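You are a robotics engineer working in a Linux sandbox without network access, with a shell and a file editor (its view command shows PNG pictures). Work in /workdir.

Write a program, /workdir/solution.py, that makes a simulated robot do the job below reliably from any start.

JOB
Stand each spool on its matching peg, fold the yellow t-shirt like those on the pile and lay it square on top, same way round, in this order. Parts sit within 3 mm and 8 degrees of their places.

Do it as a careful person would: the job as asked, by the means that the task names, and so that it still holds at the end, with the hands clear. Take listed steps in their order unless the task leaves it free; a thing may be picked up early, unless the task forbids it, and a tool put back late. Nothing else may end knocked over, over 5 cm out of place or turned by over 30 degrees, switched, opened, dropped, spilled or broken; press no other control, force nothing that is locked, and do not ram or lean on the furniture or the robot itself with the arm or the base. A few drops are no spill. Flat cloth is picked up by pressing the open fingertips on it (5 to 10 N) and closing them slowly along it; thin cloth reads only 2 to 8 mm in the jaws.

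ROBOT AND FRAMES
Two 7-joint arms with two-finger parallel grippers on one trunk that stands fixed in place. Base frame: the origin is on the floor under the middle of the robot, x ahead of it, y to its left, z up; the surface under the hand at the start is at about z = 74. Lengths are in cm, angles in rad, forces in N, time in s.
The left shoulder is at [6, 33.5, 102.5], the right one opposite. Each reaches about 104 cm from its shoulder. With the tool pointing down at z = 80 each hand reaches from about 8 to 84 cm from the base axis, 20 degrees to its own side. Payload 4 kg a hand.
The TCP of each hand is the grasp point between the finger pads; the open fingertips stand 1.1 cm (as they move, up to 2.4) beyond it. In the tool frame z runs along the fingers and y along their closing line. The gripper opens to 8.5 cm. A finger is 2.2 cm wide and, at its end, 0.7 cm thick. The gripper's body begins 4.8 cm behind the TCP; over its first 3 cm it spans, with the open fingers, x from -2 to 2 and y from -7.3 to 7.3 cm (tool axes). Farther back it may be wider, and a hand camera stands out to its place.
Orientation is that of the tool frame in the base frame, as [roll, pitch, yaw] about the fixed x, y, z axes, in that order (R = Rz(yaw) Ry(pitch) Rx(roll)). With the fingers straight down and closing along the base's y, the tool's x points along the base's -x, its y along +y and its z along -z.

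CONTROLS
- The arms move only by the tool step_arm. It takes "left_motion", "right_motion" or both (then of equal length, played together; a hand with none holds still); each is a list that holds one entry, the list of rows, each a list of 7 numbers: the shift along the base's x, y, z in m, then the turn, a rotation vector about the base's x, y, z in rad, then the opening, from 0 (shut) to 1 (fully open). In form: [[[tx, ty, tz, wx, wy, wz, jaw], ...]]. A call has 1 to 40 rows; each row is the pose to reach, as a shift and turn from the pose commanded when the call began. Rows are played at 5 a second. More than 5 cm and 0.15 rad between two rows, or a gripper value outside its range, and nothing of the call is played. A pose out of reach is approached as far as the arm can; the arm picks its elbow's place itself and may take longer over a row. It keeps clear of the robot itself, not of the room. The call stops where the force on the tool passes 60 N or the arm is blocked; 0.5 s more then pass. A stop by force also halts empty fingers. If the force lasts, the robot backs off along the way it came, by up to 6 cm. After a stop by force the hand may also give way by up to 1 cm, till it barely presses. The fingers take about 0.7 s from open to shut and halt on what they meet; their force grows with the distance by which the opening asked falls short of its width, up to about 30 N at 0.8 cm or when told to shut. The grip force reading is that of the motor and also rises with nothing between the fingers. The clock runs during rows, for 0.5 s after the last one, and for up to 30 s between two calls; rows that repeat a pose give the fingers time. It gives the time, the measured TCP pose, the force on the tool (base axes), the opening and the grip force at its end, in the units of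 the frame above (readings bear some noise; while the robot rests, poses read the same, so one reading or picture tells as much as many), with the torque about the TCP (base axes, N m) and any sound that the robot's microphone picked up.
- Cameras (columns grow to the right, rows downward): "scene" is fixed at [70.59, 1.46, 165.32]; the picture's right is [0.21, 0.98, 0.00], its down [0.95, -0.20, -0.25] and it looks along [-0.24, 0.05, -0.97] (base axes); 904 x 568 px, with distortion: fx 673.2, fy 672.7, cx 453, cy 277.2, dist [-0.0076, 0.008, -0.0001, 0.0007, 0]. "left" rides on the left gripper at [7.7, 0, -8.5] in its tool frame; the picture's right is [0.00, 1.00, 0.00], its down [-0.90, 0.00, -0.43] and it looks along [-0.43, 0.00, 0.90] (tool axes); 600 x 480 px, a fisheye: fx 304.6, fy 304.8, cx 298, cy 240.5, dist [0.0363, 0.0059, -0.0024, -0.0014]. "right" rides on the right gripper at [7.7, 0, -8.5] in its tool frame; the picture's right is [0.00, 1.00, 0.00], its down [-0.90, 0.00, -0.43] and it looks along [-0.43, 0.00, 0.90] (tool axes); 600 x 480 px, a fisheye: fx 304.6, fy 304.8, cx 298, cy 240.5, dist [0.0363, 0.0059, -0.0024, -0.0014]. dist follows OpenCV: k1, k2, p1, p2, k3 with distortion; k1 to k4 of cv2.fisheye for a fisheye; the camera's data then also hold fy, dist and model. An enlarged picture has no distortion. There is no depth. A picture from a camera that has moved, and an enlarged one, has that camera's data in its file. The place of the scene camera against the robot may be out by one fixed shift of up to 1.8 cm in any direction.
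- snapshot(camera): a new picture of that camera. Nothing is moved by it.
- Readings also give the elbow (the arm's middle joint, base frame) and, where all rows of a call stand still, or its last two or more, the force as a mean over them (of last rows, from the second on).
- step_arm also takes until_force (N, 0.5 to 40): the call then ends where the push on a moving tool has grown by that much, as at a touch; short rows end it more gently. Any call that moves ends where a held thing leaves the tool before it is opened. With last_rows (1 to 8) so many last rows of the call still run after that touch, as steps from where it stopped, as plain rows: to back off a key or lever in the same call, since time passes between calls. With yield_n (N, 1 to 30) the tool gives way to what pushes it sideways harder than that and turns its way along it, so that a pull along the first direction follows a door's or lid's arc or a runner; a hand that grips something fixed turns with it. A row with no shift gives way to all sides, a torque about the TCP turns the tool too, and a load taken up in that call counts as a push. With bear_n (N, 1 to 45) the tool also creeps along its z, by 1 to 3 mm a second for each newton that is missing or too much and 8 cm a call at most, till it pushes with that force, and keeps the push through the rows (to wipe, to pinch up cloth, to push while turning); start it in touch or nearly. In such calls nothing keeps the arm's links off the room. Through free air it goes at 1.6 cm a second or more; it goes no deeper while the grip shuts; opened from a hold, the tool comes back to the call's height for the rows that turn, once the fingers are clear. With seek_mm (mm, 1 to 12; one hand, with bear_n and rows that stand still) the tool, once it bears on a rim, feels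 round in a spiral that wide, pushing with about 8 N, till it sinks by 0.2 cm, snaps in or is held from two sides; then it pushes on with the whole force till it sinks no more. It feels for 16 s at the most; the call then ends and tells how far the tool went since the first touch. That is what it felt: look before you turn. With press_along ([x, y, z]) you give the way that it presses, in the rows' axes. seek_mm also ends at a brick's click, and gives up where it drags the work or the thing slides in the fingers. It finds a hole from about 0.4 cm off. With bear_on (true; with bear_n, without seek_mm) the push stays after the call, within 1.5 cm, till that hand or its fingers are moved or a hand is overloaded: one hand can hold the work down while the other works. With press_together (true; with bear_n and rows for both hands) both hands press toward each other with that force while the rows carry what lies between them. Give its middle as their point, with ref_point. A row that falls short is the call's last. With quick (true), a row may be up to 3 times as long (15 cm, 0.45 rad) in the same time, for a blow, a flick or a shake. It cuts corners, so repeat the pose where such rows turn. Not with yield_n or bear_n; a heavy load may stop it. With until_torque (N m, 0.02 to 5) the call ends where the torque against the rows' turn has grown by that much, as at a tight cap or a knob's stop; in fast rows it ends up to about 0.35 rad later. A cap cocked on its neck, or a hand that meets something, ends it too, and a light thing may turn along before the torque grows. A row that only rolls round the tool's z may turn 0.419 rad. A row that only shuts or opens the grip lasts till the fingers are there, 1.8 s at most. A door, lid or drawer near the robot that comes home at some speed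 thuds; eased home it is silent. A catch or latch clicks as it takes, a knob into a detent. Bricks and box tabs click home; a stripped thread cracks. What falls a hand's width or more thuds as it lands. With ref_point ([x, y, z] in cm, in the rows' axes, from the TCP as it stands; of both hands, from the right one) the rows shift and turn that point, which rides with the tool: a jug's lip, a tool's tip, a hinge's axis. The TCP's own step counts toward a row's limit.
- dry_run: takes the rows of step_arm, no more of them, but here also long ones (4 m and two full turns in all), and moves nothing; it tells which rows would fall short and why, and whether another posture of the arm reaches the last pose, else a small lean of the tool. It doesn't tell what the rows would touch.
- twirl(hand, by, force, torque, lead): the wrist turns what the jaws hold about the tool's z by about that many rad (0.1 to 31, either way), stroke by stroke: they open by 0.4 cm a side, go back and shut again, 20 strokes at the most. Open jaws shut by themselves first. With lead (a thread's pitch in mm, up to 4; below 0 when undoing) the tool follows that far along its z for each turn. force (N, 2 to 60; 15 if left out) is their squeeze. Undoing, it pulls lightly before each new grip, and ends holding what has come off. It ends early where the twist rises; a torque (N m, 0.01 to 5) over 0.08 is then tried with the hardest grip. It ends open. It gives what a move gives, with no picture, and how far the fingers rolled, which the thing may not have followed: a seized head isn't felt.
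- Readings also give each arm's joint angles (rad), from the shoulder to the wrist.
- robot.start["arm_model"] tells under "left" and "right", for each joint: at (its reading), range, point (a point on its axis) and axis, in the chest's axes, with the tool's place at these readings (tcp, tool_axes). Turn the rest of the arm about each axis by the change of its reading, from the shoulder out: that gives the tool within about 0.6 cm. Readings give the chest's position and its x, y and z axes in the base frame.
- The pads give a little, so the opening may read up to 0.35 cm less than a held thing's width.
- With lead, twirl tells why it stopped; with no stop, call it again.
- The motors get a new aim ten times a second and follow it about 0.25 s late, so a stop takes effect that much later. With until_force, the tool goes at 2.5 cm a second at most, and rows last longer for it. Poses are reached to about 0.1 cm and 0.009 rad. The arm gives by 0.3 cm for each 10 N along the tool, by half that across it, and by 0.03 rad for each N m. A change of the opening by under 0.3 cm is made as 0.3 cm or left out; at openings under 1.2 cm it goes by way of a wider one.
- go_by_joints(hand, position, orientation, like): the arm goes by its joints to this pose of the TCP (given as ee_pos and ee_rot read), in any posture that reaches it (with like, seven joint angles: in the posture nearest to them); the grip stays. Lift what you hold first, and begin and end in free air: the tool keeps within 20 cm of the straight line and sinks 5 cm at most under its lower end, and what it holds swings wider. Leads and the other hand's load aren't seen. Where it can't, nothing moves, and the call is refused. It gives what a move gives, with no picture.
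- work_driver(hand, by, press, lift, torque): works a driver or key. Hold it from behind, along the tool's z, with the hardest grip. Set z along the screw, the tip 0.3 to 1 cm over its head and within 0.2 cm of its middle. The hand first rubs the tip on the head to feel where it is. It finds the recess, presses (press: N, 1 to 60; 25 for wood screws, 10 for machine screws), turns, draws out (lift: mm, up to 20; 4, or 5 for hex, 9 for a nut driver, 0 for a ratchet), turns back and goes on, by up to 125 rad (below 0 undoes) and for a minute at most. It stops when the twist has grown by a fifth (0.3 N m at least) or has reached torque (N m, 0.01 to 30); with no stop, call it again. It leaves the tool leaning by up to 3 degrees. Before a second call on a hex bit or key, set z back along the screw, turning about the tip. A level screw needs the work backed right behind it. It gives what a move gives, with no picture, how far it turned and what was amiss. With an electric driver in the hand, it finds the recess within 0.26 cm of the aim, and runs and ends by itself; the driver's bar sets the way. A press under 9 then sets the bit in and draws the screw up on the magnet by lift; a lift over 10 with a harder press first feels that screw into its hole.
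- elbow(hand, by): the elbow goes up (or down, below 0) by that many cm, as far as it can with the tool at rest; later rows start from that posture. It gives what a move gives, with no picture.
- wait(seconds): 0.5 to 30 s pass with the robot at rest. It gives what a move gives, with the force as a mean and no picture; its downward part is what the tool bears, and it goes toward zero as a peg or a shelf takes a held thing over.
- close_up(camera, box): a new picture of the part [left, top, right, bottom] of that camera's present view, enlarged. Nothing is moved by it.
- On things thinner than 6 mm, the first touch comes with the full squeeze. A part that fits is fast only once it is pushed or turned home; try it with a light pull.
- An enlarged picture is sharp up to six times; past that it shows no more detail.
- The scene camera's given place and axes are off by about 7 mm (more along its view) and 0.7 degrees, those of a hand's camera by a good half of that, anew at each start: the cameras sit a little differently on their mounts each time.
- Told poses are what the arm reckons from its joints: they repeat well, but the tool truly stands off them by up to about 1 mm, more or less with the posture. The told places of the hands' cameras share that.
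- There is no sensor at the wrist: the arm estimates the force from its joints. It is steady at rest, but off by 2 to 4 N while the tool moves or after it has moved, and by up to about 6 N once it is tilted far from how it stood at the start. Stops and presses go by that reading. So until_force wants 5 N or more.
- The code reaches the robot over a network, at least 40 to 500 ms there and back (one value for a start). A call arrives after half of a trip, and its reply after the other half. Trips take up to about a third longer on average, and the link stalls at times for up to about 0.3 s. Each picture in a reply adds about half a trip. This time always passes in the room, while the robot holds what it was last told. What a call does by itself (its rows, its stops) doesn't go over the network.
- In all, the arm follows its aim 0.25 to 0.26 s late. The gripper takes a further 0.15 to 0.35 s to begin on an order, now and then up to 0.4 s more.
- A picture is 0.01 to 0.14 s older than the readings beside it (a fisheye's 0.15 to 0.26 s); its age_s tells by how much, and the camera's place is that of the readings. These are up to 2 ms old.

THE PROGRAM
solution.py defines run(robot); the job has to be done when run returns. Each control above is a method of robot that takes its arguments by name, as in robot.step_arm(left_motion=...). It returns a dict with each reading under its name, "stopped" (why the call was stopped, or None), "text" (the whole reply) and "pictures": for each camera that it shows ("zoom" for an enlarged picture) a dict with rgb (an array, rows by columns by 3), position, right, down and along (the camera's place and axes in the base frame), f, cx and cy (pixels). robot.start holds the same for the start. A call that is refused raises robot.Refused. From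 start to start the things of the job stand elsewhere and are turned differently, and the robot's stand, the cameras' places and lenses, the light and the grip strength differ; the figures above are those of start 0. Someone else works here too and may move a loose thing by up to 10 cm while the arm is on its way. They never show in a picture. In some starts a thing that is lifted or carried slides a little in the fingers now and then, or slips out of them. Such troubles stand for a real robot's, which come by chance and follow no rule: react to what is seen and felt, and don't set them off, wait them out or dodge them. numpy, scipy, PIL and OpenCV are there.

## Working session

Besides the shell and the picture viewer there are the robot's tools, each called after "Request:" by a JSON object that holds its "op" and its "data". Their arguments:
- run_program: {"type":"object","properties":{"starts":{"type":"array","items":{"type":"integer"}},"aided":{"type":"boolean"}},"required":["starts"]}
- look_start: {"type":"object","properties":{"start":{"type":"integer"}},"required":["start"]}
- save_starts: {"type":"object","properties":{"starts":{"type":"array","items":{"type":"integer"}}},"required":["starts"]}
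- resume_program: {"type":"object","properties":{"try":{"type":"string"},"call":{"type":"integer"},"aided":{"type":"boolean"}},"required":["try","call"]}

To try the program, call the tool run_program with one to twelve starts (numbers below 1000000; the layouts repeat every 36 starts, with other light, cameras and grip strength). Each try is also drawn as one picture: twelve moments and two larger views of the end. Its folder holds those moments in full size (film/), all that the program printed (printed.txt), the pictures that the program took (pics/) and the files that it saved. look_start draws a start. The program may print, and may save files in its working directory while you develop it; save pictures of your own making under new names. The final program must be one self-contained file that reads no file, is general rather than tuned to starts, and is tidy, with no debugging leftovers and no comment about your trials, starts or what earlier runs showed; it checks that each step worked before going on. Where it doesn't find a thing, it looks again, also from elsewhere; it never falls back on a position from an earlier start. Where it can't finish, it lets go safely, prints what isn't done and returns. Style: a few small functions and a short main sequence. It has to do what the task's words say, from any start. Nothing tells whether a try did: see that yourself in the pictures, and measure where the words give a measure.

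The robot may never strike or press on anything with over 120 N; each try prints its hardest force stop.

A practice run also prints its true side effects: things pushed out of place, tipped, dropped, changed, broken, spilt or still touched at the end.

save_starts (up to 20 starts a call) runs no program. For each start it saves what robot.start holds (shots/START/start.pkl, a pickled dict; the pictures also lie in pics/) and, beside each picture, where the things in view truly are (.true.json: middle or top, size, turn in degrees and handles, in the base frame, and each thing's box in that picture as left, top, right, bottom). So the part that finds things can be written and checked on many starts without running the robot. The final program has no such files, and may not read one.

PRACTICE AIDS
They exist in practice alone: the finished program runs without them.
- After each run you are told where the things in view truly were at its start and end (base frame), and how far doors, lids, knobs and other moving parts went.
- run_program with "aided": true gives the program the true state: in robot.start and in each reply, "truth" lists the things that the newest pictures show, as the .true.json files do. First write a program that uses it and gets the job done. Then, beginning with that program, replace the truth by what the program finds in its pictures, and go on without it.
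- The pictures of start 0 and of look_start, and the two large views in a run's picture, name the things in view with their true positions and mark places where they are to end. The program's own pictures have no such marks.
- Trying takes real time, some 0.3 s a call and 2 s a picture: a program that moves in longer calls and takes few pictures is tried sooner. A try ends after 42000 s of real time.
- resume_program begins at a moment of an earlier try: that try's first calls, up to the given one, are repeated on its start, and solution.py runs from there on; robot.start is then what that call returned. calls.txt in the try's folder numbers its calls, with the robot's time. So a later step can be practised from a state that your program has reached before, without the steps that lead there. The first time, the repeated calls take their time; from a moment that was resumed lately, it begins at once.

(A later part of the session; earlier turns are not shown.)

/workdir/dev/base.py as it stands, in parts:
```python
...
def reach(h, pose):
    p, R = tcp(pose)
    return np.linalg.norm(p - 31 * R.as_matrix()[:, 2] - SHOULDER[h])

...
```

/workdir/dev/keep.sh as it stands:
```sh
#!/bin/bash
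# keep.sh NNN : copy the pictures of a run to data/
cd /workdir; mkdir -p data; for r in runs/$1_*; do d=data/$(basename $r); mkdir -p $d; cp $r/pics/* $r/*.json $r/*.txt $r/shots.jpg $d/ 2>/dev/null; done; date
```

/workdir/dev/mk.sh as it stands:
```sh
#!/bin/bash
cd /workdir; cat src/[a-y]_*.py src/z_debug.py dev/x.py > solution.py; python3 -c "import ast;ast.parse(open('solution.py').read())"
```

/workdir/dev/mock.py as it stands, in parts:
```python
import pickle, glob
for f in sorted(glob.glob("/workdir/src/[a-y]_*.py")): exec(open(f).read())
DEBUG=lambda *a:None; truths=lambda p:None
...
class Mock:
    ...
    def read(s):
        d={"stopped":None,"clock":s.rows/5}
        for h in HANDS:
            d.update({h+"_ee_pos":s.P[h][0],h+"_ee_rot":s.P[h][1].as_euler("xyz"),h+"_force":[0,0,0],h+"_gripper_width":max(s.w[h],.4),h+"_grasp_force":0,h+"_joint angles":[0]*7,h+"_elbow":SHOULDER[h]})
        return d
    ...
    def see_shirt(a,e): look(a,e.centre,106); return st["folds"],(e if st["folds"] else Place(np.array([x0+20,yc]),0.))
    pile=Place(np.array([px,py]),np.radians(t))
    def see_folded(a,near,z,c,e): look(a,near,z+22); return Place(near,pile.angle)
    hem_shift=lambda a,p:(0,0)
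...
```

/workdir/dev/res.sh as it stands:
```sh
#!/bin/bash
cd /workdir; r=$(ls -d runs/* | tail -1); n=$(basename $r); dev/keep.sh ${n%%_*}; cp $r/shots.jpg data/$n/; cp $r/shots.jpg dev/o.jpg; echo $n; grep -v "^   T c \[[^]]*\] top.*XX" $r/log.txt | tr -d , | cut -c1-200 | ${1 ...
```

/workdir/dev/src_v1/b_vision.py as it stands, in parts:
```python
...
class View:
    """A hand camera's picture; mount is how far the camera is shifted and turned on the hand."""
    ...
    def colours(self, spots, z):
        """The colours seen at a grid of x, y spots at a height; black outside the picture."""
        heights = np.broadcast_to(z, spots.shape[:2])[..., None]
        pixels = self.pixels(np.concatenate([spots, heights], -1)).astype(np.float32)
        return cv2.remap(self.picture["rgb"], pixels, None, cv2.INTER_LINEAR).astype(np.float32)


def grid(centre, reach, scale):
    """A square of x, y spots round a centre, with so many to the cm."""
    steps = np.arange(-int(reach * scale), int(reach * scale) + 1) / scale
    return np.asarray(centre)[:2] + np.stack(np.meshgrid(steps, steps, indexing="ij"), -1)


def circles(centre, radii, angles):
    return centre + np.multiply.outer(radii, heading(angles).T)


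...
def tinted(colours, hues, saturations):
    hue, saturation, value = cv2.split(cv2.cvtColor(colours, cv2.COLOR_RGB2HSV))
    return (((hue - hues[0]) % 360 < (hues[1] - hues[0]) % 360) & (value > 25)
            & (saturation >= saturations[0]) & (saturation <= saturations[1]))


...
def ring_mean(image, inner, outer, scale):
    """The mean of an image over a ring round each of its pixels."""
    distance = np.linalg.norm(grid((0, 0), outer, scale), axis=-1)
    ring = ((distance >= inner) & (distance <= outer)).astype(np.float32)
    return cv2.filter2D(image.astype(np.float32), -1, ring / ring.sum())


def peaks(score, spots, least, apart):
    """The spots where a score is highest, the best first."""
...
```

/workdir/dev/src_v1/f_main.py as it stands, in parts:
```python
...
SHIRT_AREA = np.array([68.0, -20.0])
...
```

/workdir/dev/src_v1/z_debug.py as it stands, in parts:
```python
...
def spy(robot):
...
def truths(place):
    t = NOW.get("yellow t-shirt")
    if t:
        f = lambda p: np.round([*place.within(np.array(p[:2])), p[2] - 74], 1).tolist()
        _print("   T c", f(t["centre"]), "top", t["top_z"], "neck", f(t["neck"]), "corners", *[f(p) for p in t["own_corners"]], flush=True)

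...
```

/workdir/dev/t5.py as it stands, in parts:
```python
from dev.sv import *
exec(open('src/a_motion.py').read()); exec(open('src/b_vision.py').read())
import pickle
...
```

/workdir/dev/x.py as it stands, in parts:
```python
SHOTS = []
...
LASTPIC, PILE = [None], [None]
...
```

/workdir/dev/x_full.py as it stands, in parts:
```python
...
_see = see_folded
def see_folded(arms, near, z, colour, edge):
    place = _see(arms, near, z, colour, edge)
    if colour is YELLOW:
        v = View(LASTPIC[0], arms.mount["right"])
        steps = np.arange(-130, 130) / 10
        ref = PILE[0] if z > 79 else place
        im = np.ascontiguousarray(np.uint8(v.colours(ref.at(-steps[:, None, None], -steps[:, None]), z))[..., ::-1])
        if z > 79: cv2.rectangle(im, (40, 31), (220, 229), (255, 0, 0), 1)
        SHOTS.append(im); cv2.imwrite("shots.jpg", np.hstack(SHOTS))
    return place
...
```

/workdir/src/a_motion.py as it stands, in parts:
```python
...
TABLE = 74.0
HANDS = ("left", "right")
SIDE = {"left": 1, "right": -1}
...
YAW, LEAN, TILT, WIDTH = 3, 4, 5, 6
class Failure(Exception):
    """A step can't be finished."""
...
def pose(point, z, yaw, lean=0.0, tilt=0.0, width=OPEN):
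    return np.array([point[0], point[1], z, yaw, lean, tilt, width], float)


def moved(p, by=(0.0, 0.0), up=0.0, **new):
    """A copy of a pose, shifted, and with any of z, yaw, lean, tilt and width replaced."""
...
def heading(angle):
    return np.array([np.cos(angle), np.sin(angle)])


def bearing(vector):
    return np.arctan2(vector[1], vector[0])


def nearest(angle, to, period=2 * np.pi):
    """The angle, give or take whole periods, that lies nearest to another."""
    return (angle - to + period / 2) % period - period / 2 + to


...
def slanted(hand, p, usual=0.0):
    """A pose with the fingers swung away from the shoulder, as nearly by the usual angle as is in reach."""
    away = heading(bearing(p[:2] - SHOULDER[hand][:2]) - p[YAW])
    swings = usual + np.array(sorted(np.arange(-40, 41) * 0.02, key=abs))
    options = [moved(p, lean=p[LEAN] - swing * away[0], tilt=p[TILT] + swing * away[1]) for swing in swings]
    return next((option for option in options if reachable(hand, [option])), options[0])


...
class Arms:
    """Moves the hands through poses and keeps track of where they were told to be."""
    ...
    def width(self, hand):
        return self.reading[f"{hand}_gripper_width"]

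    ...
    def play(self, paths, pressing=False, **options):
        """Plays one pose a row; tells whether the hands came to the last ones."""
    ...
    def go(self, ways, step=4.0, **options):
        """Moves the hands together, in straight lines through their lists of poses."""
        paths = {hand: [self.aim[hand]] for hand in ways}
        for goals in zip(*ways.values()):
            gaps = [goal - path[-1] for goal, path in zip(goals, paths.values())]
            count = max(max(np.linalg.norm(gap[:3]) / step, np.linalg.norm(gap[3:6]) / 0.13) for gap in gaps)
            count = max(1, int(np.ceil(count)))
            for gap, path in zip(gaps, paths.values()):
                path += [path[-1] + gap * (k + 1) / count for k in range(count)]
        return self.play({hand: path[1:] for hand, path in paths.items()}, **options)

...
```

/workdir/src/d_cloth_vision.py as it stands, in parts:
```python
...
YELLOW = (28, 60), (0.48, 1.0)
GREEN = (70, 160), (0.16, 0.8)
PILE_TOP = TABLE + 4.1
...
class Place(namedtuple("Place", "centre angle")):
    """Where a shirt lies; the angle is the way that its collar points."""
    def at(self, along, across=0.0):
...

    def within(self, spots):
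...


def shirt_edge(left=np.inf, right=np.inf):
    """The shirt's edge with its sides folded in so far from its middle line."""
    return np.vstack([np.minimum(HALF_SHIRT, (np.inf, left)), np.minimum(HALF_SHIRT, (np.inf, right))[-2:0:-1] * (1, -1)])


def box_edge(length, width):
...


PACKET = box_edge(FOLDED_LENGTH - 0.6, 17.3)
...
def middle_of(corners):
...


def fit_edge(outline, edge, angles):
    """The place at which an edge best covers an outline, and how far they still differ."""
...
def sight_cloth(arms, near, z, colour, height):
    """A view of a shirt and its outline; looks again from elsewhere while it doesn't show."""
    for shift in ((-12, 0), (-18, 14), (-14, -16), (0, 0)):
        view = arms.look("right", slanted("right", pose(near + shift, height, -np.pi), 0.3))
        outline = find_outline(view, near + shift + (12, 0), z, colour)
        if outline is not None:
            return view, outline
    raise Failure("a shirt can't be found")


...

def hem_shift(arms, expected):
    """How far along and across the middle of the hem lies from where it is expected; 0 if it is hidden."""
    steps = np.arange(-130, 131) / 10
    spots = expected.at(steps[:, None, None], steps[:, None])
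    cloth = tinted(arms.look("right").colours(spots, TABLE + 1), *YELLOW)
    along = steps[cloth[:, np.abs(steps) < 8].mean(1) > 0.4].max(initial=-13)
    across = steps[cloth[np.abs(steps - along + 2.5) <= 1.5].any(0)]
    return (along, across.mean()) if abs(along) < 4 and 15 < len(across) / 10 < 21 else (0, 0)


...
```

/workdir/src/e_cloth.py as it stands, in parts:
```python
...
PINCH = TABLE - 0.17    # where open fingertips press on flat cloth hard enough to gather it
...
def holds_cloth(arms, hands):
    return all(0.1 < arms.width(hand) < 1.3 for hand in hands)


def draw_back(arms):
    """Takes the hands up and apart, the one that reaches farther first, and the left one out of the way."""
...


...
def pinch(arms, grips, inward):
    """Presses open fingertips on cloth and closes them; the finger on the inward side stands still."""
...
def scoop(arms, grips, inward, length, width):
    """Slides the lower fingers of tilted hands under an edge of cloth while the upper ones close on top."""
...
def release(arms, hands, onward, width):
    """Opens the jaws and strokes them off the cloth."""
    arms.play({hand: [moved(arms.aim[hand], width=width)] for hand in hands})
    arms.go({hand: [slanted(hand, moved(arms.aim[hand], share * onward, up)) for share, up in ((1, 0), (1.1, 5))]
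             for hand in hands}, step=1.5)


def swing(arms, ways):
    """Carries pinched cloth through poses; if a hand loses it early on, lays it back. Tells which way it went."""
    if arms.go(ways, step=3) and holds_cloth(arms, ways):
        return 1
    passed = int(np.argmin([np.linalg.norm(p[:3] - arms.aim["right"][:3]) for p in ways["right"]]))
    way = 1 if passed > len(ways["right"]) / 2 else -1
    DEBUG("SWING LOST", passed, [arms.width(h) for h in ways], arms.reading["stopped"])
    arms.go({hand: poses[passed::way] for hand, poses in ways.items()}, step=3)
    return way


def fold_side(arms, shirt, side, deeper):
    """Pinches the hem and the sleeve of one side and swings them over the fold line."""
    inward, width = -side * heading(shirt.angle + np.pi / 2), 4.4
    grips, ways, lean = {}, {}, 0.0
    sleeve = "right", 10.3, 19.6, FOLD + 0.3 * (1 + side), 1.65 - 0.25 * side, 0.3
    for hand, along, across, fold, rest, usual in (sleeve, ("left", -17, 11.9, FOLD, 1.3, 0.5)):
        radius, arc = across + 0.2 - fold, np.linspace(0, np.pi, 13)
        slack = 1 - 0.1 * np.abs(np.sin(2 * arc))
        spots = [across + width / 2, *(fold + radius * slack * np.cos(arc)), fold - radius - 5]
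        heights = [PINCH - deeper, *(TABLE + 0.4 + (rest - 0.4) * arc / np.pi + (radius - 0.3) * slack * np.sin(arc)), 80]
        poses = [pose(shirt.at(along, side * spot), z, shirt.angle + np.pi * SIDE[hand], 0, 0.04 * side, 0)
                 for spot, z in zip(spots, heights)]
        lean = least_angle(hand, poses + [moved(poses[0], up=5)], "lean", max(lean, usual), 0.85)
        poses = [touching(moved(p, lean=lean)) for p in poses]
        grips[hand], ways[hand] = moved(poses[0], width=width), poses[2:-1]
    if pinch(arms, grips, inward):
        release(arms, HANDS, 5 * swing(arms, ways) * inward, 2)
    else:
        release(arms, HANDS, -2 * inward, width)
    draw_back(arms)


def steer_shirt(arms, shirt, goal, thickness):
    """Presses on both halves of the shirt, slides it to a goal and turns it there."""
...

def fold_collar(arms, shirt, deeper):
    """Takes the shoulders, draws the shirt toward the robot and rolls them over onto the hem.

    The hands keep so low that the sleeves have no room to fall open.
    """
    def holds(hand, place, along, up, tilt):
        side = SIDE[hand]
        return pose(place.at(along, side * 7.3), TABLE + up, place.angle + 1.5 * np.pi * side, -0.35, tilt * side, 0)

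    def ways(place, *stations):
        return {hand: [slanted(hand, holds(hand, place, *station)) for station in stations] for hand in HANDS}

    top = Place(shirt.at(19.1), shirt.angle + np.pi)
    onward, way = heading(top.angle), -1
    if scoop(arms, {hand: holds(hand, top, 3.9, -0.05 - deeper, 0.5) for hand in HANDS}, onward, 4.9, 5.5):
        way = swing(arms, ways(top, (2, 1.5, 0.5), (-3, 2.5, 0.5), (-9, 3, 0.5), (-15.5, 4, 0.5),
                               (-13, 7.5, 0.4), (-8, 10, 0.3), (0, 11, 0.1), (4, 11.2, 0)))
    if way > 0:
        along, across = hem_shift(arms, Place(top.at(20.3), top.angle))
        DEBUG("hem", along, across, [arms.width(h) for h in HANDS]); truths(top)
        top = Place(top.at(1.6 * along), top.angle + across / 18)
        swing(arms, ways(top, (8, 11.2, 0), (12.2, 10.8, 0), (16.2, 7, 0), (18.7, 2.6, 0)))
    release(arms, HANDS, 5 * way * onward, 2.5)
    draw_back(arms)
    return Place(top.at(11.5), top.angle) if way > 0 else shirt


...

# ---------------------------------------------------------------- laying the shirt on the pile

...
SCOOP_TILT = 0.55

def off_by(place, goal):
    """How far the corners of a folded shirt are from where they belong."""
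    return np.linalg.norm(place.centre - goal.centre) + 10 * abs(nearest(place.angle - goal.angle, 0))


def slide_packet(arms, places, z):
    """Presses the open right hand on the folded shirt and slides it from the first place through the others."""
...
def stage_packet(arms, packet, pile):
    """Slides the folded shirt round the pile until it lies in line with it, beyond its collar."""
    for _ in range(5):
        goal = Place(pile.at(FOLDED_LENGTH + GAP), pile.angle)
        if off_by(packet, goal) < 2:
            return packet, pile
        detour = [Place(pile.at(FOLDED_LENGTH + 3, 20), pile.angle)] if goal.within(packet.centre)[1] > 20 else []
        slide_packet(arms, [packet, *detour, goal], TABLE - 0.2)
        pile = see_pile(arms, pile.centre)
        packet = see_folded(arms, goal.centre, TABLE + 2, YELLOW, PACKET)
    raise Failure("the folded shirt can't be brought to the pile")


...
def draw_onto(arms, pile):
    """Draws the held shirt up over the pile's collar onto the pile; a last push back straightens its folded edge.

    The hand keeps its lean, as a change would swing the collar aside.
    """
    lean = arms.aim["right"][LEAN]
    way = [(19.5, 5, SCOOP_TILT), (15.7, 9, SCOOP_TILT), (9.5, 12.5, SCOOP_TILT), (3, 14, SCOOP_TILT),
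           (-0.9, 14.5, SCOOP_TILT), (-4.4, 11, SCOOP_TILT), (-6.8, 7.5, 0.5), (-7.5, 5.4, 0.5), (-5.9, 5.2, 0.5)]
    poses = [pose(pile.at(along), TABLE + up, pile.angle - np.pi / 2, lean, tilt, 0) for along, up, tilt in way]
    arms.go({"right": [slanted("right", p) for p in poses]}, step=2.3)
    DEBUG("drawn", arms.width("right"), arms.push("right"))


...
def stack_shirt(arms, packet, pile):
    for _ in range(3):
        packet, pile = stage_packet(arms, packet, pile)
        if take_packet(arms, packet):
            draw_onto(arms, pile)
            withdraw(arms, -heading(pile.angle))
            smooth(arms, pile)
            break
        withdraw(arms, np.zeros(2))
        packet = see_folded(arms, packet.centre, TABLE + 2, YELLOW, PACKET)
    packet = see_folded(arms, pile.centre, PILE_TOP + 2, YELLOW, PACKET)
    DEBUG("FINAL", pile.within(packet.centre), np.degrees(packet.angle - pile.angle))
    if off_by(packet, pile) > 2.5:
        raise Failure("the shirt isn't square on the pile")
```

```bash
cd /workdir; cat > dev/e.py <<'E'
from dev.sub import sub
def between(f,a,b,new):
    s=open('/workdir/src/'+f).read(); i=s.index(a); j=s.index(b,i); open('/workdir/src/'+f,'w').write(s[:i]+new+s[j:])
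sub('a_motion.py','''            count = max(max(np.linalg.norm(gap[:3]) / step, np.linalg.norm(gap[3:6]) / 0.13) for gap in gaps)
            count = max(1, int(np.ceil(count)))
''','''            shift = max(np.linalg.norm(gap[:3]) for gap in gaps)
            turn = max(np.hypot(abs(gap[YAW]) + abs(gap[TILT]), gap[LEAN]) for gap in gaps)
            count = int(np.ceil(max(1, shift / step, turn / 0.135)))
''')
between('d_cloth_vision.py','def see_folded(','def hem_shift(','''def see_folded(arms, near, z, colour, edge, showing=0.5):
    """The place of a folded shirt. It has to be square and show so much of its print, which lies opposite the collar."""
    for _ in range(3):
        view, outline = sight_cloth(arms, near, z, colour, z + 22)
        middle = middle_of(outline)
        spots = grid(middle, 8, 5)
        white = ring_mean(view.colours(spots, z)[..., 2], 0, 1.8, 5) * (np.linalg.norm(spots - middle, axis=-1) < 6)
        sun = peaks(white, spots, 0, 20)[0]
        hidden = tinted(view.colours(circles(sun, [0.5, 1, 1.5], np.arange(16) * np.pi / 8), z), *colour).mean()
        place, misfit = fit_edge(outline, edge, [bearing(middle - sun)])
        DEBUG("folded", place.centre, np.degrees(place.angle), "misfit", misfit, "print", place.within(sun), hidden, "extent", place.within(outline).min(0), place.within(outline).max(0)); truths(place)
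        if misfit < 3 and hidden < 1 - showing and np.linalg.norm(place.centre - near) < 6:
            return place
        near = place.centre
    raise Failure("a shirt doesn't lie neatly folded")


def see_pile(arms, near):
    return see_folded(arms, near, PILE_TOP - 0.8, GREEN, box_edge(18.5, 17))


def see_packet(arms, near):
    """The place of the folded yellow shirt on the table."""
    return see_folded(arms, near, TABLE + 2, YELLOW, PACKET)


''')
sub('e_cloth.py','0.1 < arms.width(hand) < 1.3','0.135 < arms.width(hand) < 1.3')
between('e_cloth.py','def swing(','def fold_side(','''def swing(arms, ways, trial):
    """Carries pinched cloth through poses, unless a hand loses it within the first few: then it is laid back."""
    if arms.go({hand: poses[:trial] for hand, poses in ways.items()}, step=3) and holds_cloth(arms, ways):
        arms.go({hand: poses[trial:] for hand, poses in ways.items()}, step=3)
        return True
    DEBUG("SWING LOST", [arms.width(h) for h in ways], arms.reading["stopped"])
    arms.go({hand: poses[trial - 2::-1] for hand, poses in ways.items()}, step=3)
    return False


''')
sub('e_cloth.py','def fold_side(arms, shirt, side, deeper):','def fold_side(arms, shirt, side, misses):')
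sub('e_cloth.py','heights = [PINCH - deeper, *','heights = [PINCH - 0.08 * misses, *')
sub('e_cloth.py','''    if pinch(arms, grips, inward):
        release(arms, HANDS, 5 * swing(arms, ways) * inward, 2)
    else:
        release(arms, HANDS, -2 * inward, width)
''','''    if pinch(arms, grips, inward) and swing(arms, ways, 3):
        release(arms, HANDS, 5 * inward, 2)
    else:
        release(arms, HANDS, -4 * inward, width)
''')
between('e_cloth.py','def fold_collar(','# ---------------------------------------------------------------- laying','''def fold_collar(arms, shirt, misses):
    """Takes the shoulders, draws the shirt toward the robot and rolls them over onto the hem.

    The hands keep so low that the sleeves have no room to fall open.
    """
    def holds(hand, place, along, up, tilt):
        side = SIDE[hand]
        spot = place.at(along, 7.15 * side - 0.15)
        return pose(spot, TABLE + up, place.angle + 1.5 * np.pi * side, -0.35, tilt * side, 0)

    def ways(place, *stations):
        return {hand: [slanted(hand, holds(hand, place, *station)) for station in stations] for hand in HANDS}

    top = Place(shirt.at(19.1), shirt.angle + np.pi)
    onward = heading(top.angle)
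    grips = {hand: holds(hand, top, 4 + 0.3 * misses, -0.05 - 0.05 * misses, 0.5) for hand in HANDS}
    first_half = ways(top, (2, 1.2, 0.5), (-1.5, 2.5, 0.5), (-9, 3, 0.5), (-15.5, 4, 0.5),
                      (-13, 7.5, 0.4), (-8, 10, 0.3), (0, 11, 0.1), (4, 11.2, 0))
    if scoop(arms, grips, onward, 4.9, 5.5) and swing(arms, first_half, 2):
        along, across = hem_shift(arms, Place(top.at(20.3), top.angle))
        DEBUG("hem", along, across, [arms.width(h) for h in HANDS]); truths(top)
        top = Place(top.at(1.6 * along), top.angle + across / 18)
        arms.go(ways(top, (8, 11.2, 0), (12.2, 10.8, 0), (16.2, 7, 0), (18.6, 2.6, 0)), step=3)
        release(arms, HANDS, 5 * onward, 2.5)
        shirt = Place(top.at(11.5), top.angle)
    else:
        release(arms, HANDS, -5 * onward, 3.5)
    draw_back(arms)
    return shirt


def fold_shirt(arms, near, room):
    """Folds the sides in, turns the shirt round and folds it in half; room is how far left it may reach."""
    folds, shirt = see_shirt(arms, Place(near, 0.0))
    folds, shirt = see_shirt(arms, shirt)
    middle = np.array([shirt.centre[0], min(room - 23.5, -5)])
    tries = [0, 0, 0]
    for _ in range(14):
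        if folds == 1 and shirt.centre[1] < middle[1] - 3 and shirt.centre[1] < -17.5:
            shirt = steer_shirt(arms, shirt, Place(middle, 0.0), 0.25)
        elif folds == 2 and off_by(shirt, Place(middle, -np.pi)) > 3:
            shirt = steer_shirt(arms, shirt, Place(middle, -np.pi), 0.45)
        elif folds == 2:
            shirt = fold_collar(arms, shirt, tries[2])
            tries[2] += 1
        else:
            fold_side(arms, shirt, (1, -1)[folds], tries[folds])
            tries[folds] += 1
        folds, shirt = see_shirt(arms, shirt)
        if folds == 3:
            return see_packet(arms, shirt.centre)
        if tries[folds] > 3:
            break
    raise Failure("the shirt isn't folded")


''')
off='''def off_by(place, goal):
    """How far the corners of a folded shirt are from where they belong."""
    return np.linalg.norm(place.centre - goal.centre) + 10 * abs(nearest(place.angle - goal.angle, 0))


'''
sub('e_cloth.py',off,'')
sub('d_cloth_vision.py','def shirt_edge(',off.replace("of a folded shirt","of a shirt")+'def shirt_edge(')
sub('e_cloth.py','packet = see_folded(arms, goal.centre, TABLE + 2, YELLOW, PACKET)','packet = see_packet(arms, goal.centre)')
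sub('e_cloth.py','packet = see_folded(arms, packet.centre, TABLE + 2, YELLOW, PACKET)','packet = see_packet(arms, packet.centre)')
sub('e_cloth.py','PILE_TOP + 2, YELLOW, PACKET)','PILE_TOP + 2, YELLOW, PACKET, showing=0.85)')
sub('e_cloth.py','(-4.4, 11, SCOOP_TILT), (-6.8, 7.5, 0.5), (-7.5, 5.4, 0.5), (-5.9, 5.2, 0.5)]','(-4.7, 11, SCOOP_TILT), (-7.1, 7.5, 0.5), (-7.8, 5.4, 0.5), (-6.2, 5.2, 0.5)]')
sub('f_main.py','''    packet = see_folded(arms, packet.centre, TABLE + 2, YELLOW, PACKET)
''','')
E
dev/py dev/e.py; sed -i 's/def see_folded(a,near,z,c,e):/def see_folded(a,near,z,c,e,showing=0):/' dev/mock.py; sed -i 's/def see_folded(arms, near, z, colour, edge):/def see_folded(arms, near, z, colour, edge, showing=0.5):/; s/_see(arms, near, z, colour, edge)/_see(arms, near, z, colour, edge, showing)/' dev/x_full.py; dev/py dev/mock.py | grep -v '{}$' | cut -c1-260; sed -n '/^def stack_shirt/,$p' src/e_cloth.py; grep -n "" runs/052_start221/calls.txt | sed -n '128,141p' | cut -d: -f2 | tr '\n' ';'; grep SPOOLS data/052_start221/log.txt
```

```text
def stack_shirt(arms, packet, pile):
    for _ in range(3):
        packet, pile = stage_packet(arms, packet, pile)
        if take_packet(arms, packet):
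            draw_onto(arms, pile)
            withdraw(arms, -heading(pile.angle))
            smooth(arms, pile)
            break
        withdraw(arms, np.zeros(2))
        packet = see_packet(arms, packet.centre)
    packet = see_folded(arms, pile.centre, PILE_TOP + 2, YELLOW, PACKET, showing=0.85)
    DEBUG("FINAL", pile.within(packet.centre), np.degrees(packet.angle - pile.angle))
    if off_by(packet, pile) > 2.5:
        raise Failure("the shirt isn't square on the pile")
128 256.9 s step_arm;129 259.6 s step_arm;130 259.7 s snapshot;131 264.4 s step_arm;132 266.0 s step_arm;133 273.6 s step_arm;134 276.4 s step_arm;135 278.4 s step_arm;136 283.3 s step_arm;137 287.5 s step_arm;138 287.6 s snapshot;139 292.7 s step_arm;140 294.3 s step_arm;141 296.9 s step_arm;SPOOLS DONE 167.5 [22.92, -12.47, -27.24, 0.64, -1.01, 0.41] [-10.07, -24.91, -95.08, 0.35, -0.14, 0.18]
```

```bash
cd /workdir; cp dev/x_full.py dev/x.py; cat >> dev/x.py <<'E'
N = {"see": 0, "scoop": 0}
_see_shirt, _scoop = see_shirt, scoop
def see_shirt(arms, expected):
    N["see"] += 1
    r = _see_shirt(arms, Place(np.array([71.8, -11.2]), -np.pi) if N["see"] == 1 else expected)
    if N["see"] > 1:
        v = View(LASTPIC[0], arms.mount["right"]); steps = np.arange(-130, 130) / 5
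        SHOTS.append(np.ascontiguousarray(np.uint8(v.colours(Place(np.array([70., -11]), 0).at(-steps[:, None, None], -steps[:, None]), 75))[..., ::-1])); cv2.imwrite("shots.jpg", np.hstack(SHOTS))
    return r
def scoop(arms, grips, *a):
    N["scoop"] += 1
    if N["scoop"] == 1: grips = {"left": moved(grips["left"], (-0.2, 0.5)), "right": grips["right"]}
    ok = _scoop(arms, grips, *a)
    if N["scoop"] == 2 or (N["scoop"] == 1 and ok):
        arms.play({"left": [moved(arms.aim["left"], width=2)]}); arms.go({"left": [moved(arms.aim["left"], (-4, 0), 1)]}); arms.play({"left": [moved(arms.aim["left"], width=0)]}); N["scoop"] = 2
    return ok
def run(robot):
    spy(robot); arms = Arms(robot)
    arms.mount["right"] = np.array([-10.07, -24.91, -95.08, 0.35, -0.14, 0.18]) / 100
    packet = fold_shirt(arms, np.array([71.8, -11.2]), 11.9)
    stack_shirt(arms, packet, see_pile(arms, SHIRT_AREA - (4, 36)))
E
dev/mk.sh
```

```text
(no output)
```

Request:
{"op": "resume_program", "data": {"try": "052_start221", "call": 138, "aided": true}}

```text
start 221: the program ran to its end; ended at 504 s after 91 calls; force stops 0; side effects: none; picture: runs/053_start221/film.png
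truly, at the start (base frame, cm): red spool middle [69.6, -1.6, 76.0], turned -23.0 degrees; white spool middle [57.3, 5.1, 76.0], turned 28.0 degrees; blue spool middle [53.0, 15.4, 76.0], turned 49.0 degrees; orange spool middle [56.8, -2.7, 76.0], turned 106.0 degrees; green spool middle [80.6, 8.5, 76.0], turned 164.0 degrees; yellow t-shirt middle [72.5, -25.0, 74.2], its own corners (two of the hem, then the upper outer ends) [[52.0, -40.1, 74.2], [52.0, -9.9, 74.3], [82.6, -2.0, 74.3], [82.6, -48.0, 74.3]], the middle of its top edge [90.5, -25.0, 74.2], 100% lying open; spool holder middle [69.0, 14.5, 76.3], turned 0.0 degrees
truly, at the end (base frame, cm): red spool middle [60.0, 14.7, 77.6], turned 5.0 degrees; white spool middle [64.6, 14.7, 77.6], turned 57.0 degrees; blue spool middle [69.2, 14.6, 77.6], turned 70.0 degrees; orange spool middle [73.8, 14.7, 77.6], turned 142.0 degrees; green spool middle [78.4, 14.7, 77.6], turned -166.0 degrees; yellow t-shirt middle [68.0, -60.5, 79.1], its own corners (two of the hem, then the upper outer ends) [[77.5, -56.2, 79.3], [78.2, -64.6, 79.1], [69.8, -56.8, 79.6], [71.1, -63.7, 78.7]], the middle of its top edge [76.8, -59.7, 78.7], 28% lying open; folded green t-shirt middle [68.2, -60.7, 77.0], turned -86.0 degrees; folded blue t-shirt middle [68.8, -60.2, 75.0], turned -89.0 degrees; spool holder middle [69.2, 14.6, 76.3], turned 0.0 degrees
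```

```bash
cd /workdir; dev/res.sh "grep -v T.c"; python3 -c "
import cv2,numpy as np
im=cv2.imread('dev/o.jpg'); T=np.split(im,im.shape[1]//260,1); T+=[T[0]*0]*(-len(T)%6)
cv2.imwrite('dev/o.jpg',np.vstack([np.hstack(T[i:i+6]) for i in range(0,len(T),6)]))"
```

```text
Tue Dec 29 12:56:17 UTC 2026
053_start221
shirt 2 [71.83 -11.21] -179.54 [11.14 7.64 1.23 10.64] extent [-19.83 -8.84] [19.4 8.87]
shirt 2 [71.83 -11.2] -179.72 [11.18 7.73 1.2 10.74] extent [-19.84 -8.98] [19.37 8.86]
scoop [0.0 0.23] [0.4 3.7] [-0.35 -0.35] [0.5 -0.5]
shirt 2 [68.34 -12.3] -182.65 [11.2 7.62 1.02 10.94] extent [-20.06 -8.93] [19.52 8.98]
steered [71.83 -11.6] -180.0 [4.2 0.1]
shirt 2 [71.72 -11.7] -180.4 [11.14 7.69 1.08 10.97] extent [-19.96 -8.79] [19.46 8.9]
scoop [0.0 0.29] [2.3 4.7] [-0.35 -0.35] [0.5 -0.5]
shirt 2 [68.44 -12.61] -182.88 [11.1 7.62 0.94 10.88] extent [-20.09 -8.92] [19.51 9.01]
steered [71.83 -11.6] -180.0 [1.3 2.5]
shirt 2 [71.67 -11.68] -181.0 [11.08 7.58 1.09 10.77] extent [-19.88 -8.88] [19.36 8.88]
scoop [0.2 0.2] [4.3 6.9] [-0.35 -0.35] [0.5 -0.5]
hem 0.0 -0.2 [0.2 0.2]
shirt 3 [64.33 -11.85] -2.17 [12.22 11.66 8.86 0.94] extent [-9.33 -9.5] [9.92 9.49]
folded [64.18 -11.93] -2.46 misfit 1.39 print [-3.52 0.46] 0.0 extent [-9.1 -9.22] [9.51 9.17]
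folded [67.92 -60.41] 4.31 misfit 1.26 print [-3.25 -0.35] 0.0 extent [-9.42 -8.65] [9.63 8.85]
slid 0.62 1.5
folded [68.02 -60.46] 4.16 misfit 1.22 print [-3.22 -0.17] 0.0 extent [-9.4 -8.6] [9.65 8.68]
folded [95.35 -57.74] 6.84 misfit 1.26 print [-3.51 0.38] 0.0 extent [-9.17 -8.98] [9.52 9.01]
scoop [0.44] [2.0] [0.0] [0.55]
drawn 0.44 2.4
folded [68.45 -60.13] 5.02 misfit 1.03 print [-4.26 0.01] 0.0 extent [-9.29 -8.8] [9.45 8.88]
LANDED [0.45 0.3] 0.85
spread -1.3 0.1 0.0
spread 0.1 0.1 0.0
folded [68.51 -60.11] 5.06 misfit 0.99 print [-3.89 -0.02] 0.0 extent [-9.22 -8.98] [9.37 8.92]
FINAL [0.52 0.32] 0.89
```

View /workdir/dev/o.jpg

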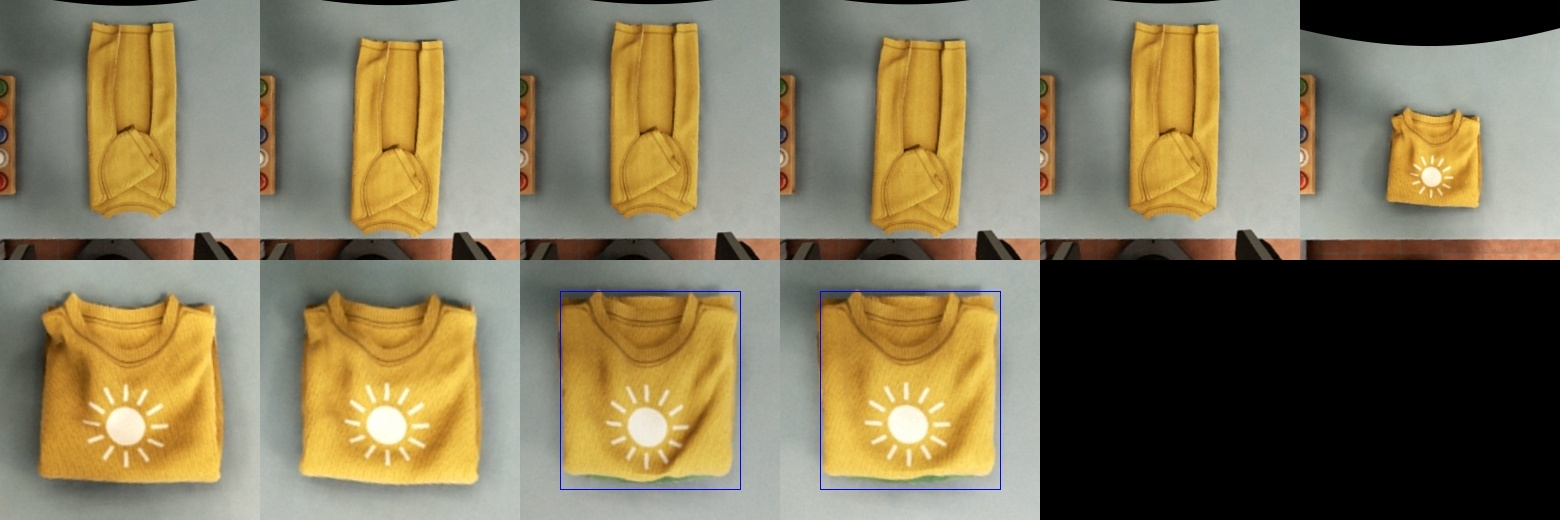

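```bash
cd /workdir; cat > dev/e.py <<'E'
from dev.sub import sub
sub('e_cloth.py','4 + 0.3 * misses, -0.05 - 0.05 * misses, 0.5)','4 + 0.3 * misses, -0.15 - 0.06 * misses, 0.5)')
sub('e_cloth.py','''    arms.play({hand: [moved(arms.aim[hand], width=width)] for hand in hands})
''','''    rise = {hand: width / 2 * abs(np.sin(arms.aim[hand][TILT])) for hand in hands}
    arms.play({hand: [moved(arms.aim[hand], up=rise[hand], width=width)] for hand in hands})
''')
E
dev/py dev/e.py; cat src/c_spools.py
```

```text
# ---------------------------------------------------------------- finding the spools

WOOD = (18, 54), (0.25, 0.74)       # hues and saturations
BOARD = TABLE + 1.6
SPOOL_HEIGHT = 4.0
SPOOL_RADIUS = 1.45
PEG_PITCH = 4.6
SPOOL_AREA = np.array([62.0, 12.0])     # in front of the left arm

Spool = namedtuple("Spool", "spot top tint")


def find_holes(view, centre, reach, z):
    """The middles of spool tops at a height: dark holes in rings of bare wood."""
    spots = grid(centre, reach, 8)
    colours = view.colours(spots, z)
    light = colours[..., 0] + 1
    ring = ring_mean(light, 0.7, 1.15, 8)
    even = ring_mean(light ** 2, 0.7, 1.15, 8) < 1.012 * ring ** 2
    wooden = (ring_mean(tinted(colours, *WOOD), 0.7, 1.15, 8) > 0.85) & (ring > 80)
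    darkness = 1 - ring_mean(light, 0, 0.25, 8) / ring
    return [centre_hole(view, spot, z) for spot in peaks(darkness * (even & wooden), spots, 0.38, 2.0)]


def darkness(light, scale):
    """How much darker than its surroundings each pixel of a small spot is."""
    disc = cv2.getStructuringElement(cv2.MORPH_ELLIPSE, (int(1.5 * scale) | 1,) * 2)
    return 1 - light / cv2.morphologyEx(light, cv2.MORPH_CLOSE, disc)


def centre_hole(view, spot, z):
    for _ in range(3):
        spots = grid(spot, 1.5, 20)
        inside = np.linalg.norm(spots - spot, axis=-1) < 0.7
        dark = darkness(view.colours(spots, z)[..., 0] + 1, 20) * inside
        weight = np.clip(dark / (dark.max() + 1e-6) - 0.35, 0, 0.35) + 1e-9
        spot = np.tensordot(weight, spots, 2) / weight.sum()
    return spot


def close_hole(view, expected, z):
    """The hole of a spool near the fingers, where their shadow may lie on it; or None."""
    spots = grid(expected, 3, 15)
    colours = view.colours(spots, z)
    dark = darkness(cv2.GaussianBlur(colours[..., 0], (5, 5), 0) + 1, 15)
    wooden = ring_mean(tinted(colours, (5, 54), (0.25, 0.9)), 0.6, 1.1, 15) > 0.75
    score = ring_mean(dark, 0, 0.3, 15) - ring_mean(dark, 0.55, 0.9, 15)
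    found = peaks(score * wooden * (np.linalg.norm(spots - expected, axis=-1) < 1.5), spots, 0.35, 3)
    return centre_hole(view, found[0], z) if found else None


def gather(sightings, within):
    """Groups (view, spot) pairs by the thing that they show."""
    groups = []
    for view, spot in sightings:
        near = [group for group in groups if np.linalg.norm(group[0][1] - spot) < within]
        if near:
            near[0].append((view, spot))
        else:
            groups.append([(view, spot)])
    return groups


def fit_mount(groups, z):
    """The camera mount at which all views agree on where the spots are."""
    rays = [[(view.picture, view.pixels(np.append(spot, z))) for view, spot in group] for group in groups]

    def errors(mount):
        seen = [np.array([View(picture, mount).spot(pixel, z) for picture, pixel in group]) for group in rays]
        scatter = np.concatenate([spots - spots.mean(0) for spots in seen]).ravel()
        return np.append(scatter / 0.04, mount / np.repeat([0.3, 0.006], 3))

    return least_squares(errors, np.zeros(6), loss="soft_l1", x_scale=np.repeat([0.3, 0.006], 3)).x


def survey(arms, hand, centre):
    """Views of an area from several places and sides."""
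    side = SIDE[hand]
    return [arms.look(hand, slanted(hand, pose(centre + (x, y * side), z, yaw * side)))
            for x, y, z, yaw in ((-10, -3, 100, 1.6), (9, -5, 95, 1.6), (2, -3, 102, 3.1), (-4, 6, 100, 4.4))]


def sight_holes(views, z):
    sightings = [(view, spot) for view in views for spot in find_holes(view, SPOOL_AREA, 34, z)]
    return [group for group in gather(sightings, 2.4) if len(group) > 1]


def calibrate(arms, hand, centre):
    """Finds how a hand's camera sits on its mount from the standing spools."""
    views = survey(arms, hand, centre)
    groups = sight_holes(views, TABLE + SPOOL_HEIGHT)
    if groups:
        arms.mount[hand] = fit_mount(groups, TABLE + SPOOL_HEIGHT)
    return [View(view.picture, arms.mount[hand]) for view in views]


def find_spools(views):
    spools, guess = [], BOARD + SPOOL_HEIGHT - 0.8
    for group in sight_holes(views, guess):
        def spots(z):
            return np.array([view.spot(view.pixels(np.append(spot, guess)), z) for view, spot in group])

        top = min(np.arange(guess - 1.2, guess + 4, 0.1), key=lambda z: spots(z).var(0).sum())
        spot = spots(top).mean(0)
        spools.append(Spool(spot, top, thread_tint(views, spot, top)))
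    return spools


def thread_tint(views, spot, top):
    """The thread shows in the views that look at a spool from well to its side."""
    def slope(view):
        return np.linalg.norm(view.place[:2] - spot) / (view.place[2] - top)

    samples = []
    for view in views:
        if slope(view) >= min(0.35, max(map(slope, views))):
            facing = bearing(view.place[:2] - spot) + np.linspace(-0.6, 0.6, 7)
            heights = top - np.linspace(1.6, 3.0, 6)[:, None]
            samples.append(view.colours(circles(spot, np.full(6, 1.25), facing), heights))
    return typical_tint(samples)


def find_pegs(views, about):
    """The five pegs in their order along the holder, which points about that way; or None."""
    def holder(along, across):
        from_peg = np.hypot(nearest(along, 0, PEG_PITCH), across)
        board = (along < 11.8) & (across < 2.6)
        bare, discs = board & (from_peg > 2.05), board & (from_peg > 0.9) & (from_peg < 1.9)
        around = (along < 13.7) & (across < 4.5) & ((along > 12.4) | (across > 3.2))
        return [mean_over(bare) - mean_over(discs) / 2 - mean_over(around)]

    spots = grid(SPOOL_AREA, 36, 4)
    wood = np.mean([tinted(view.colours(spots, BOARD), *WOOD) for view in views], 0)
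    score, centre, angle = best_match(spots, [wood], holder, 14, about + np.radians(np.arange(-90, 90, 2)))
    return centre + np.outer(np.arange(-2, 3), PEG_PITCH * heading(angle)) if score > 0.25 else None


def off_holder(spots, pegs):
    """How far spots are from the line of the pegs."""
    return off_edge(spots.reshape(-1, 2), pegs[[0, -1]]).reshape(spots.shape[:-1])


def find_fallen(views, centre, reach, wanted, pegs):
    """The middle and the axis of a spool on its side: thread of a tint between two wooden rims; or None."""
    def spool(along, across):
        thread, rims = (along < 1.4) & (across < 1.1), (along > 1.6) & (along < 2.05) & (across < 1.3)
        around = (along < 3.2) & (across < 2.3) & ((along > 2.5) | (across > 1.6))
        return (mean_over(thread) - mean_over(rims) / 2 - mean_over(around) / 2,
                mean_over(rims) - mean_over(thread) / 2 - mean_over(around))

    spots = grid(centre, reach, 8)
    colours = [view.colours(spots, TABLE + SPOOL_RADIUS) for view in views]
    free = off_holder(spots, pegs) > 2.6
    thread = np.mean([np.exp(-((tint(seen) - wanted) ** 2).sum(-1) / 0.05) for seen in colours], 0) * free
    wood = np.mean([tinted(seen, *WOOD) for seen in colours], 0) * free
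    score, middle, angle = best_match(spots, [thread, wood], spool, 4, np.arange(40) * np.pi / 40)
    DEBUG("fallen", len(views), float(score), middle, np.degrees(angle))
    return (middle, angle) if score > 0.55 else None


def disc_tint(views, peg):
    return typical_tint([view.colours(circles(peg, [1.0, 1.3], np.arange(24) * np.pi / 12), BOARD) for view in views])


def centre_disc(view, peg, wanted):
    """The exact middle of the coloured disc round a peg, or None if it isn't there."""
    spots = grid(peg, 4.5, 10)
    alike = np.linalg.norm(tint(view.colours(spots, BOARD)) - wanted, axis=-1) < 0.16
    score = ring_mean(alike, 1.0, 2.05, 10) - ring_mean(alike, 2.05, 2.4, 10)
    found = peaks(score * (np.linalg.norm(spots - peg, axis=-1) < 2), spots, 0.4, 5)
    if not found:
        return None
    middle, angles = found[0], np.arange(48) * np.pi / 24
    for radii in (np.arange(1.6, 2.5, 0.01), np.arange(1.75, 2.35, 0.01)):
        rays = circles(middle, radii, angles)
        colours = view.colours(rays, BOARD)
        change = np.linalg.norm(colours[14:] - colours[:-14], axis=-1)
        edge = rays[change.argmax(0) + 7, np.arange(len(angles))]
        middle = least_squares(lambda fit: np.linalg.norm(edge - fit[:2], axis=1) - fit[2], [*middle, 2.05],
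                               loss="cauchy", f_scale=0.03).x[:2]
    return middle


# ---------------------------------------------------------------- placing the spools

GRIP_DEPTH = 3.1        # of the fingertips under a spool's top
CARRY = BOARD + 2 * SPOOL_HEIGHT - GRIP_DEPTH + 1.5


def holding(spot, top, yaw, lean, width=0.0):
    """The pose whose pads lie on the sides of a spool with that top."""
    return pose(spot - 2.4 * np.tan(lean) * heading(yaw), top - GRIP_DEPTH, yaw, lean, 0, width)


def peg_yaw(pegs):
    """The yaw at which the jaws close across the holder."""
    return nearest(bearing(pegs[-1] - pegs[0]), np.pi, np.pi)


def choose_grip(spool, peg, spools, pegs):
    """The yaw and lean that are in reach and leave the fingers most room beside a spool."""
    obstacles = [(other.spot, 1.5) for other in spools if other is not spool]
    obstacles += [(spot, 2.4) for spot in np.linspace(pegs[0], pegs[-1], 9)]
    options = []
    for turn in np.linspace(-1.6, 1.6, 17):
        yaw = easy_yaw("left", spool.spot) + turn
        poses = [holding(spool.spot, top, yaw, 0) for top in (spool.top, CARRY + GRIP_DEPTH)]
        poses.append(pose(peg, CARRY, peg_yaw(pegs)))
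        lean = least_angle("left", poses, "lean", 0.2, 0.65)
        fingers = spool.spot + np.outer([-2.9, 2.9], heading(yaw + np.pi / 2))
        room = min(np.linalg.norm(fingers - spot, axis=1).min() - radius for spot, radius in obstacles)
        in_reach = reachable("left", [moved(p, lean=lean) for p in poses])
        options.append((in_reach, min(room, 2.6) - 0.2 * abs(turn) - lean, yaw, lean))
    return max(options)[2:]


def holds_spool(arms):
    return 2.4 < arms.width("left") < 3.4


def pick_spool(arms, spool, yaw, lean):
    """Looks once more from just above a spool and lifts it; returns where it stood, or None."""
    hover = moved(holding(spool.spot, spool.top, yaw, lean, 4.6), z=CARRY)
    if not arms.travel({"left": hover}, CARRY):
        return None
    spot = close_hole(arms.look("left"), spool.spot, spool.top)
    if spot is None:
        return None
    grip = holding(spot, spool.top, yaw, lean, 4.6)
    arms.go({"left": [moved(grip, z=CARRY - 1)]})
    if not arms.go({"left": [grip]}, step=1, until_force=9):
        return None
    arms.go({"left": [moved(grip, width=0)]})
    if holds_spool(arms) and arms.go({"left": [moved(grip, z=CARRY, width=0)]}, step=2) and holds_spool(arms):
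        return spot
    return None


def seat_spool(arms, peg, wanted, yaw, lean):
    """Lines the held spool's hole up with a peg and lowers it; tells whether it went home."""
    top = CARRY + GRIP_DEPTH
    short = peg + 5 * heading(yaw)
    if not arms.go({"left": [holding(short, top, yaw, lean)]}, step=3) or not holds_spool(arms):
        return False
    view = arms.look("left")
    hole, peg = close_hole(view, short, top), centre_disc(view, peg, wanted)
    if hole is None or peg is None:
        DEBUG("NOT SEEN", hole, peg)
        return False
    seat = moved(arms.measured("left"), peg - hole, z=BOARD + SPOOL_HEIGHT - GRIP_DEPTH, yaw=yaw, lean=lean, tilt=0)
    DEBUG("hole off", hole - short, "peg", peg)
    arms.go({"left": [moved(seat, z=CARRY)]}, step=2)
    for shift in [(0, 0), *circles(0, 0.25, yaw + np.array([0, 2, 4, 1, 3, 5]) * np.pi / 3)]:
        if not holds_spool(arms):
            break
        arms.go({"left": [moved(arms.aim["left"], z=seat[2] + 3.9), moved(seat, shift, 3.9)]}, step=2)
        arms.go({"left": [moved(seat, shift, -0.2)]}, step=0.5, until_force=7)
        DEBUG("seat", np.float64(shift), arms.measured("left")[2] - seat[2], arms.width("left"))
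        if arms.measured("left")[2] < seat[2] + 1.4:
            return holds_spool(arms)
    return False


def let_go(arms, width=4.6):
    here = moved(arms.aim["left"], width=width)
    arms.go({"left": [here]})
    arms.go({"left": [moved(here, z=max(here[2], CARRY))]}, step=2)


def set_down(arms, spot, yaw, lean):
    """Stands a held spool on the table, so that it can be taken afresh."""
    down = holding(spot, TABLE + SPOOL_HEIGHT, yaw, lean)
    arms.go({"left": [moved(arms.aim["left"], z=CARRY), moved(down, z=CARRY)]}, step=3)
    arms.go({"left": [moved(down, up=-0.2)]}, step=0.5, until_force=7)


def place_spool(arms, spool, k, spools, pegs, tints):
    yaw, lean = choose_grip(spool, pegs[k], spools, pegs)
    stood = pick_spool(arms, spool, yaw, lean)
    DEBUG("pick", k, spool.spot, stood, yaw, lean, arms.width("left"))
    seated = stood is not None and seat_spool(arms, pegs[k], tints[k], peg_yaw(pegs), lean)
    if stood is not None and not seated and holds_spool(arms):
        set_down(arms, stood, yaw, lean)
    let_go(arms)
    return seated


def fallen_grips(middle, axis, pegs):
    """Grips of a spool on its side, best first; each with whether the hand can then stand it up."""
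    options = []
    for quarter in range(4):
        yaw, across = nearest(axis + quarter * np.pi / 2, easy_yaw("left", middle)), quarter % 2 == 0
        half = SPOOL_RADIUS if across else SPOOL_HEIGHT / 2
        room = off_holder(middle + np.outer([-1, 1], (half + 1) * heading(yaw + np.pi / 2)), pegs).min() - 2.6
        grip = slanted("left", pose(middle, TABLE + 6, yaw, -0.25 * across, 0, 2 * half + 1.6))
        grip[:3] = [*middle, TABLE + SPOOL_RADIUS] + rotation(grip).apply([0, 0, 0.8])
        strain = abs(yaw - easy_yaw("left", middle))
        stands = across and grip[LEAN] < -0.1
        options.append(((strain < 2.8, min(room, 1.2), stands, across, -strain), grip, stands))
    return [option[1:] for option in sorted(options, key=lambda option: option[0], reverse=True)]


def right_spool(arms, wanted, pegs, views):
    """Stands a fallen spool up beside the holder; one that is hard to get at is first only laid there."""
    found = find_fallen(views, SPOOL_AREA, 36, wanted, pegs)
    if found is None:
        return
    above = slanted("left", pose(found[0] - (3, 0), 84, np.pi, 0.3))
    found = find_fallen([arms.look("left", above)], found[0], 7, wanted, pegs)
    if found is None:
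        return
    grip, stands = fallen_grips(*found, pegs)[0]
    DEBUG("right", grip, stands)
    if arms.travel({"left": moved(grip, up=5)}, CARRY + 2) and arms.go({"left": [grip]}, step=1, until_force=9):
        arms.go({"left": [moved(grip, width=0)]})
        yaw = peg_yaw(pegs) + nearest(grip[YAW] - found[1], 0, np.pi)
        down = pose(pegs[3] + 10 * heading(peg_yaw(pegs) + np.pi / 2), grip[2], yaw, grip[LEAN], 0, 0)
        if stands:
            down = moved(down, z=TABLE + 1.7, lean=min(grip[LEAN] + 1.45, 1.15))
        if arms.width("left") > 2 and arms.go({"left": [moved(grip, z=CARRY + 2, width=0), moved(down, z=CARRY + 2),
                                                        moved(down, up=1.5)]}, step=3):
            arms.go({"left": [moved(down, up=-0.2)]}, step=0.5, until_force=7)
    DEBUG("righted", arms.measured("left"), arms.width("left"))
    let_go(arms, 6)


def match_spools(spools, tints):
    """Each peg's number with the spool of its colour."""
    unlike = np.array([[np.linalg.norm(spool.tint - wanted) for spool in spools] for wanted in tints])
    pairs = zip(*linear_sum_assignment(unlike.reshape(len(tints), -1)))
    DEBUG("match", np.float64([unlike[k, j] for k, j in zip(*linear_sum_assignment(unlike.reshape(len(tints), -1)))]), np.float64([s.top for s in spools]))
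    return {k: spools[j] for k, j in pairs}


def on_peg(spool, peg):
    return np.linalg.norm(spool.spot - peg) < 0.9 and abs(spool.top - BOARD - SPOOL_HEIGHT) < 0.7


def stand_spools(arms, views):
    """Puts the spools on their pegs until a survey shows them all there; returns the pegs."""
    axis, tints = 0.0, None
    for attempt in range(10):
        pegs = find_pegs(views, axis)
        if pegs is not None:
            axis = bearing(pegs[-1] - pegs[0])
            tints = tints or [disc_tint(views, peg) for peg in pegs]
            spools = find_spools(views)
            matched = match_spools(spools, tints)
            loose = [k for k, spool in matched.items() if not on_peg(spool, pegs[k])]
            if len(matched) == len(pegs) and not loose:
                return pegs
            if not loose:
                missing = [wanted for k, wanted in enumerate(tints) if k not in matched]
                right_spool(arms, missing[attempt % len(missing)], pegs, views)
            for k in loose[::-1]:
                if not place_spool(arms, matched[k], k, spools, pegs, tints):
                    DEBUG("FAILED", k)
                    break
                spools = [spool for spool in spools if spool is not matched[k]]
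        views = survey(arms, "left", SPOOL_AREA + 3 * (attempt % 3) * heading(2.0 * attempt))
    raise Failure("not all spools are on their pegs")
```

```bash
cd /workdir; cp dev/x_full.py dev/x.py; dev/mk.sh
```

```text
(no output)
```

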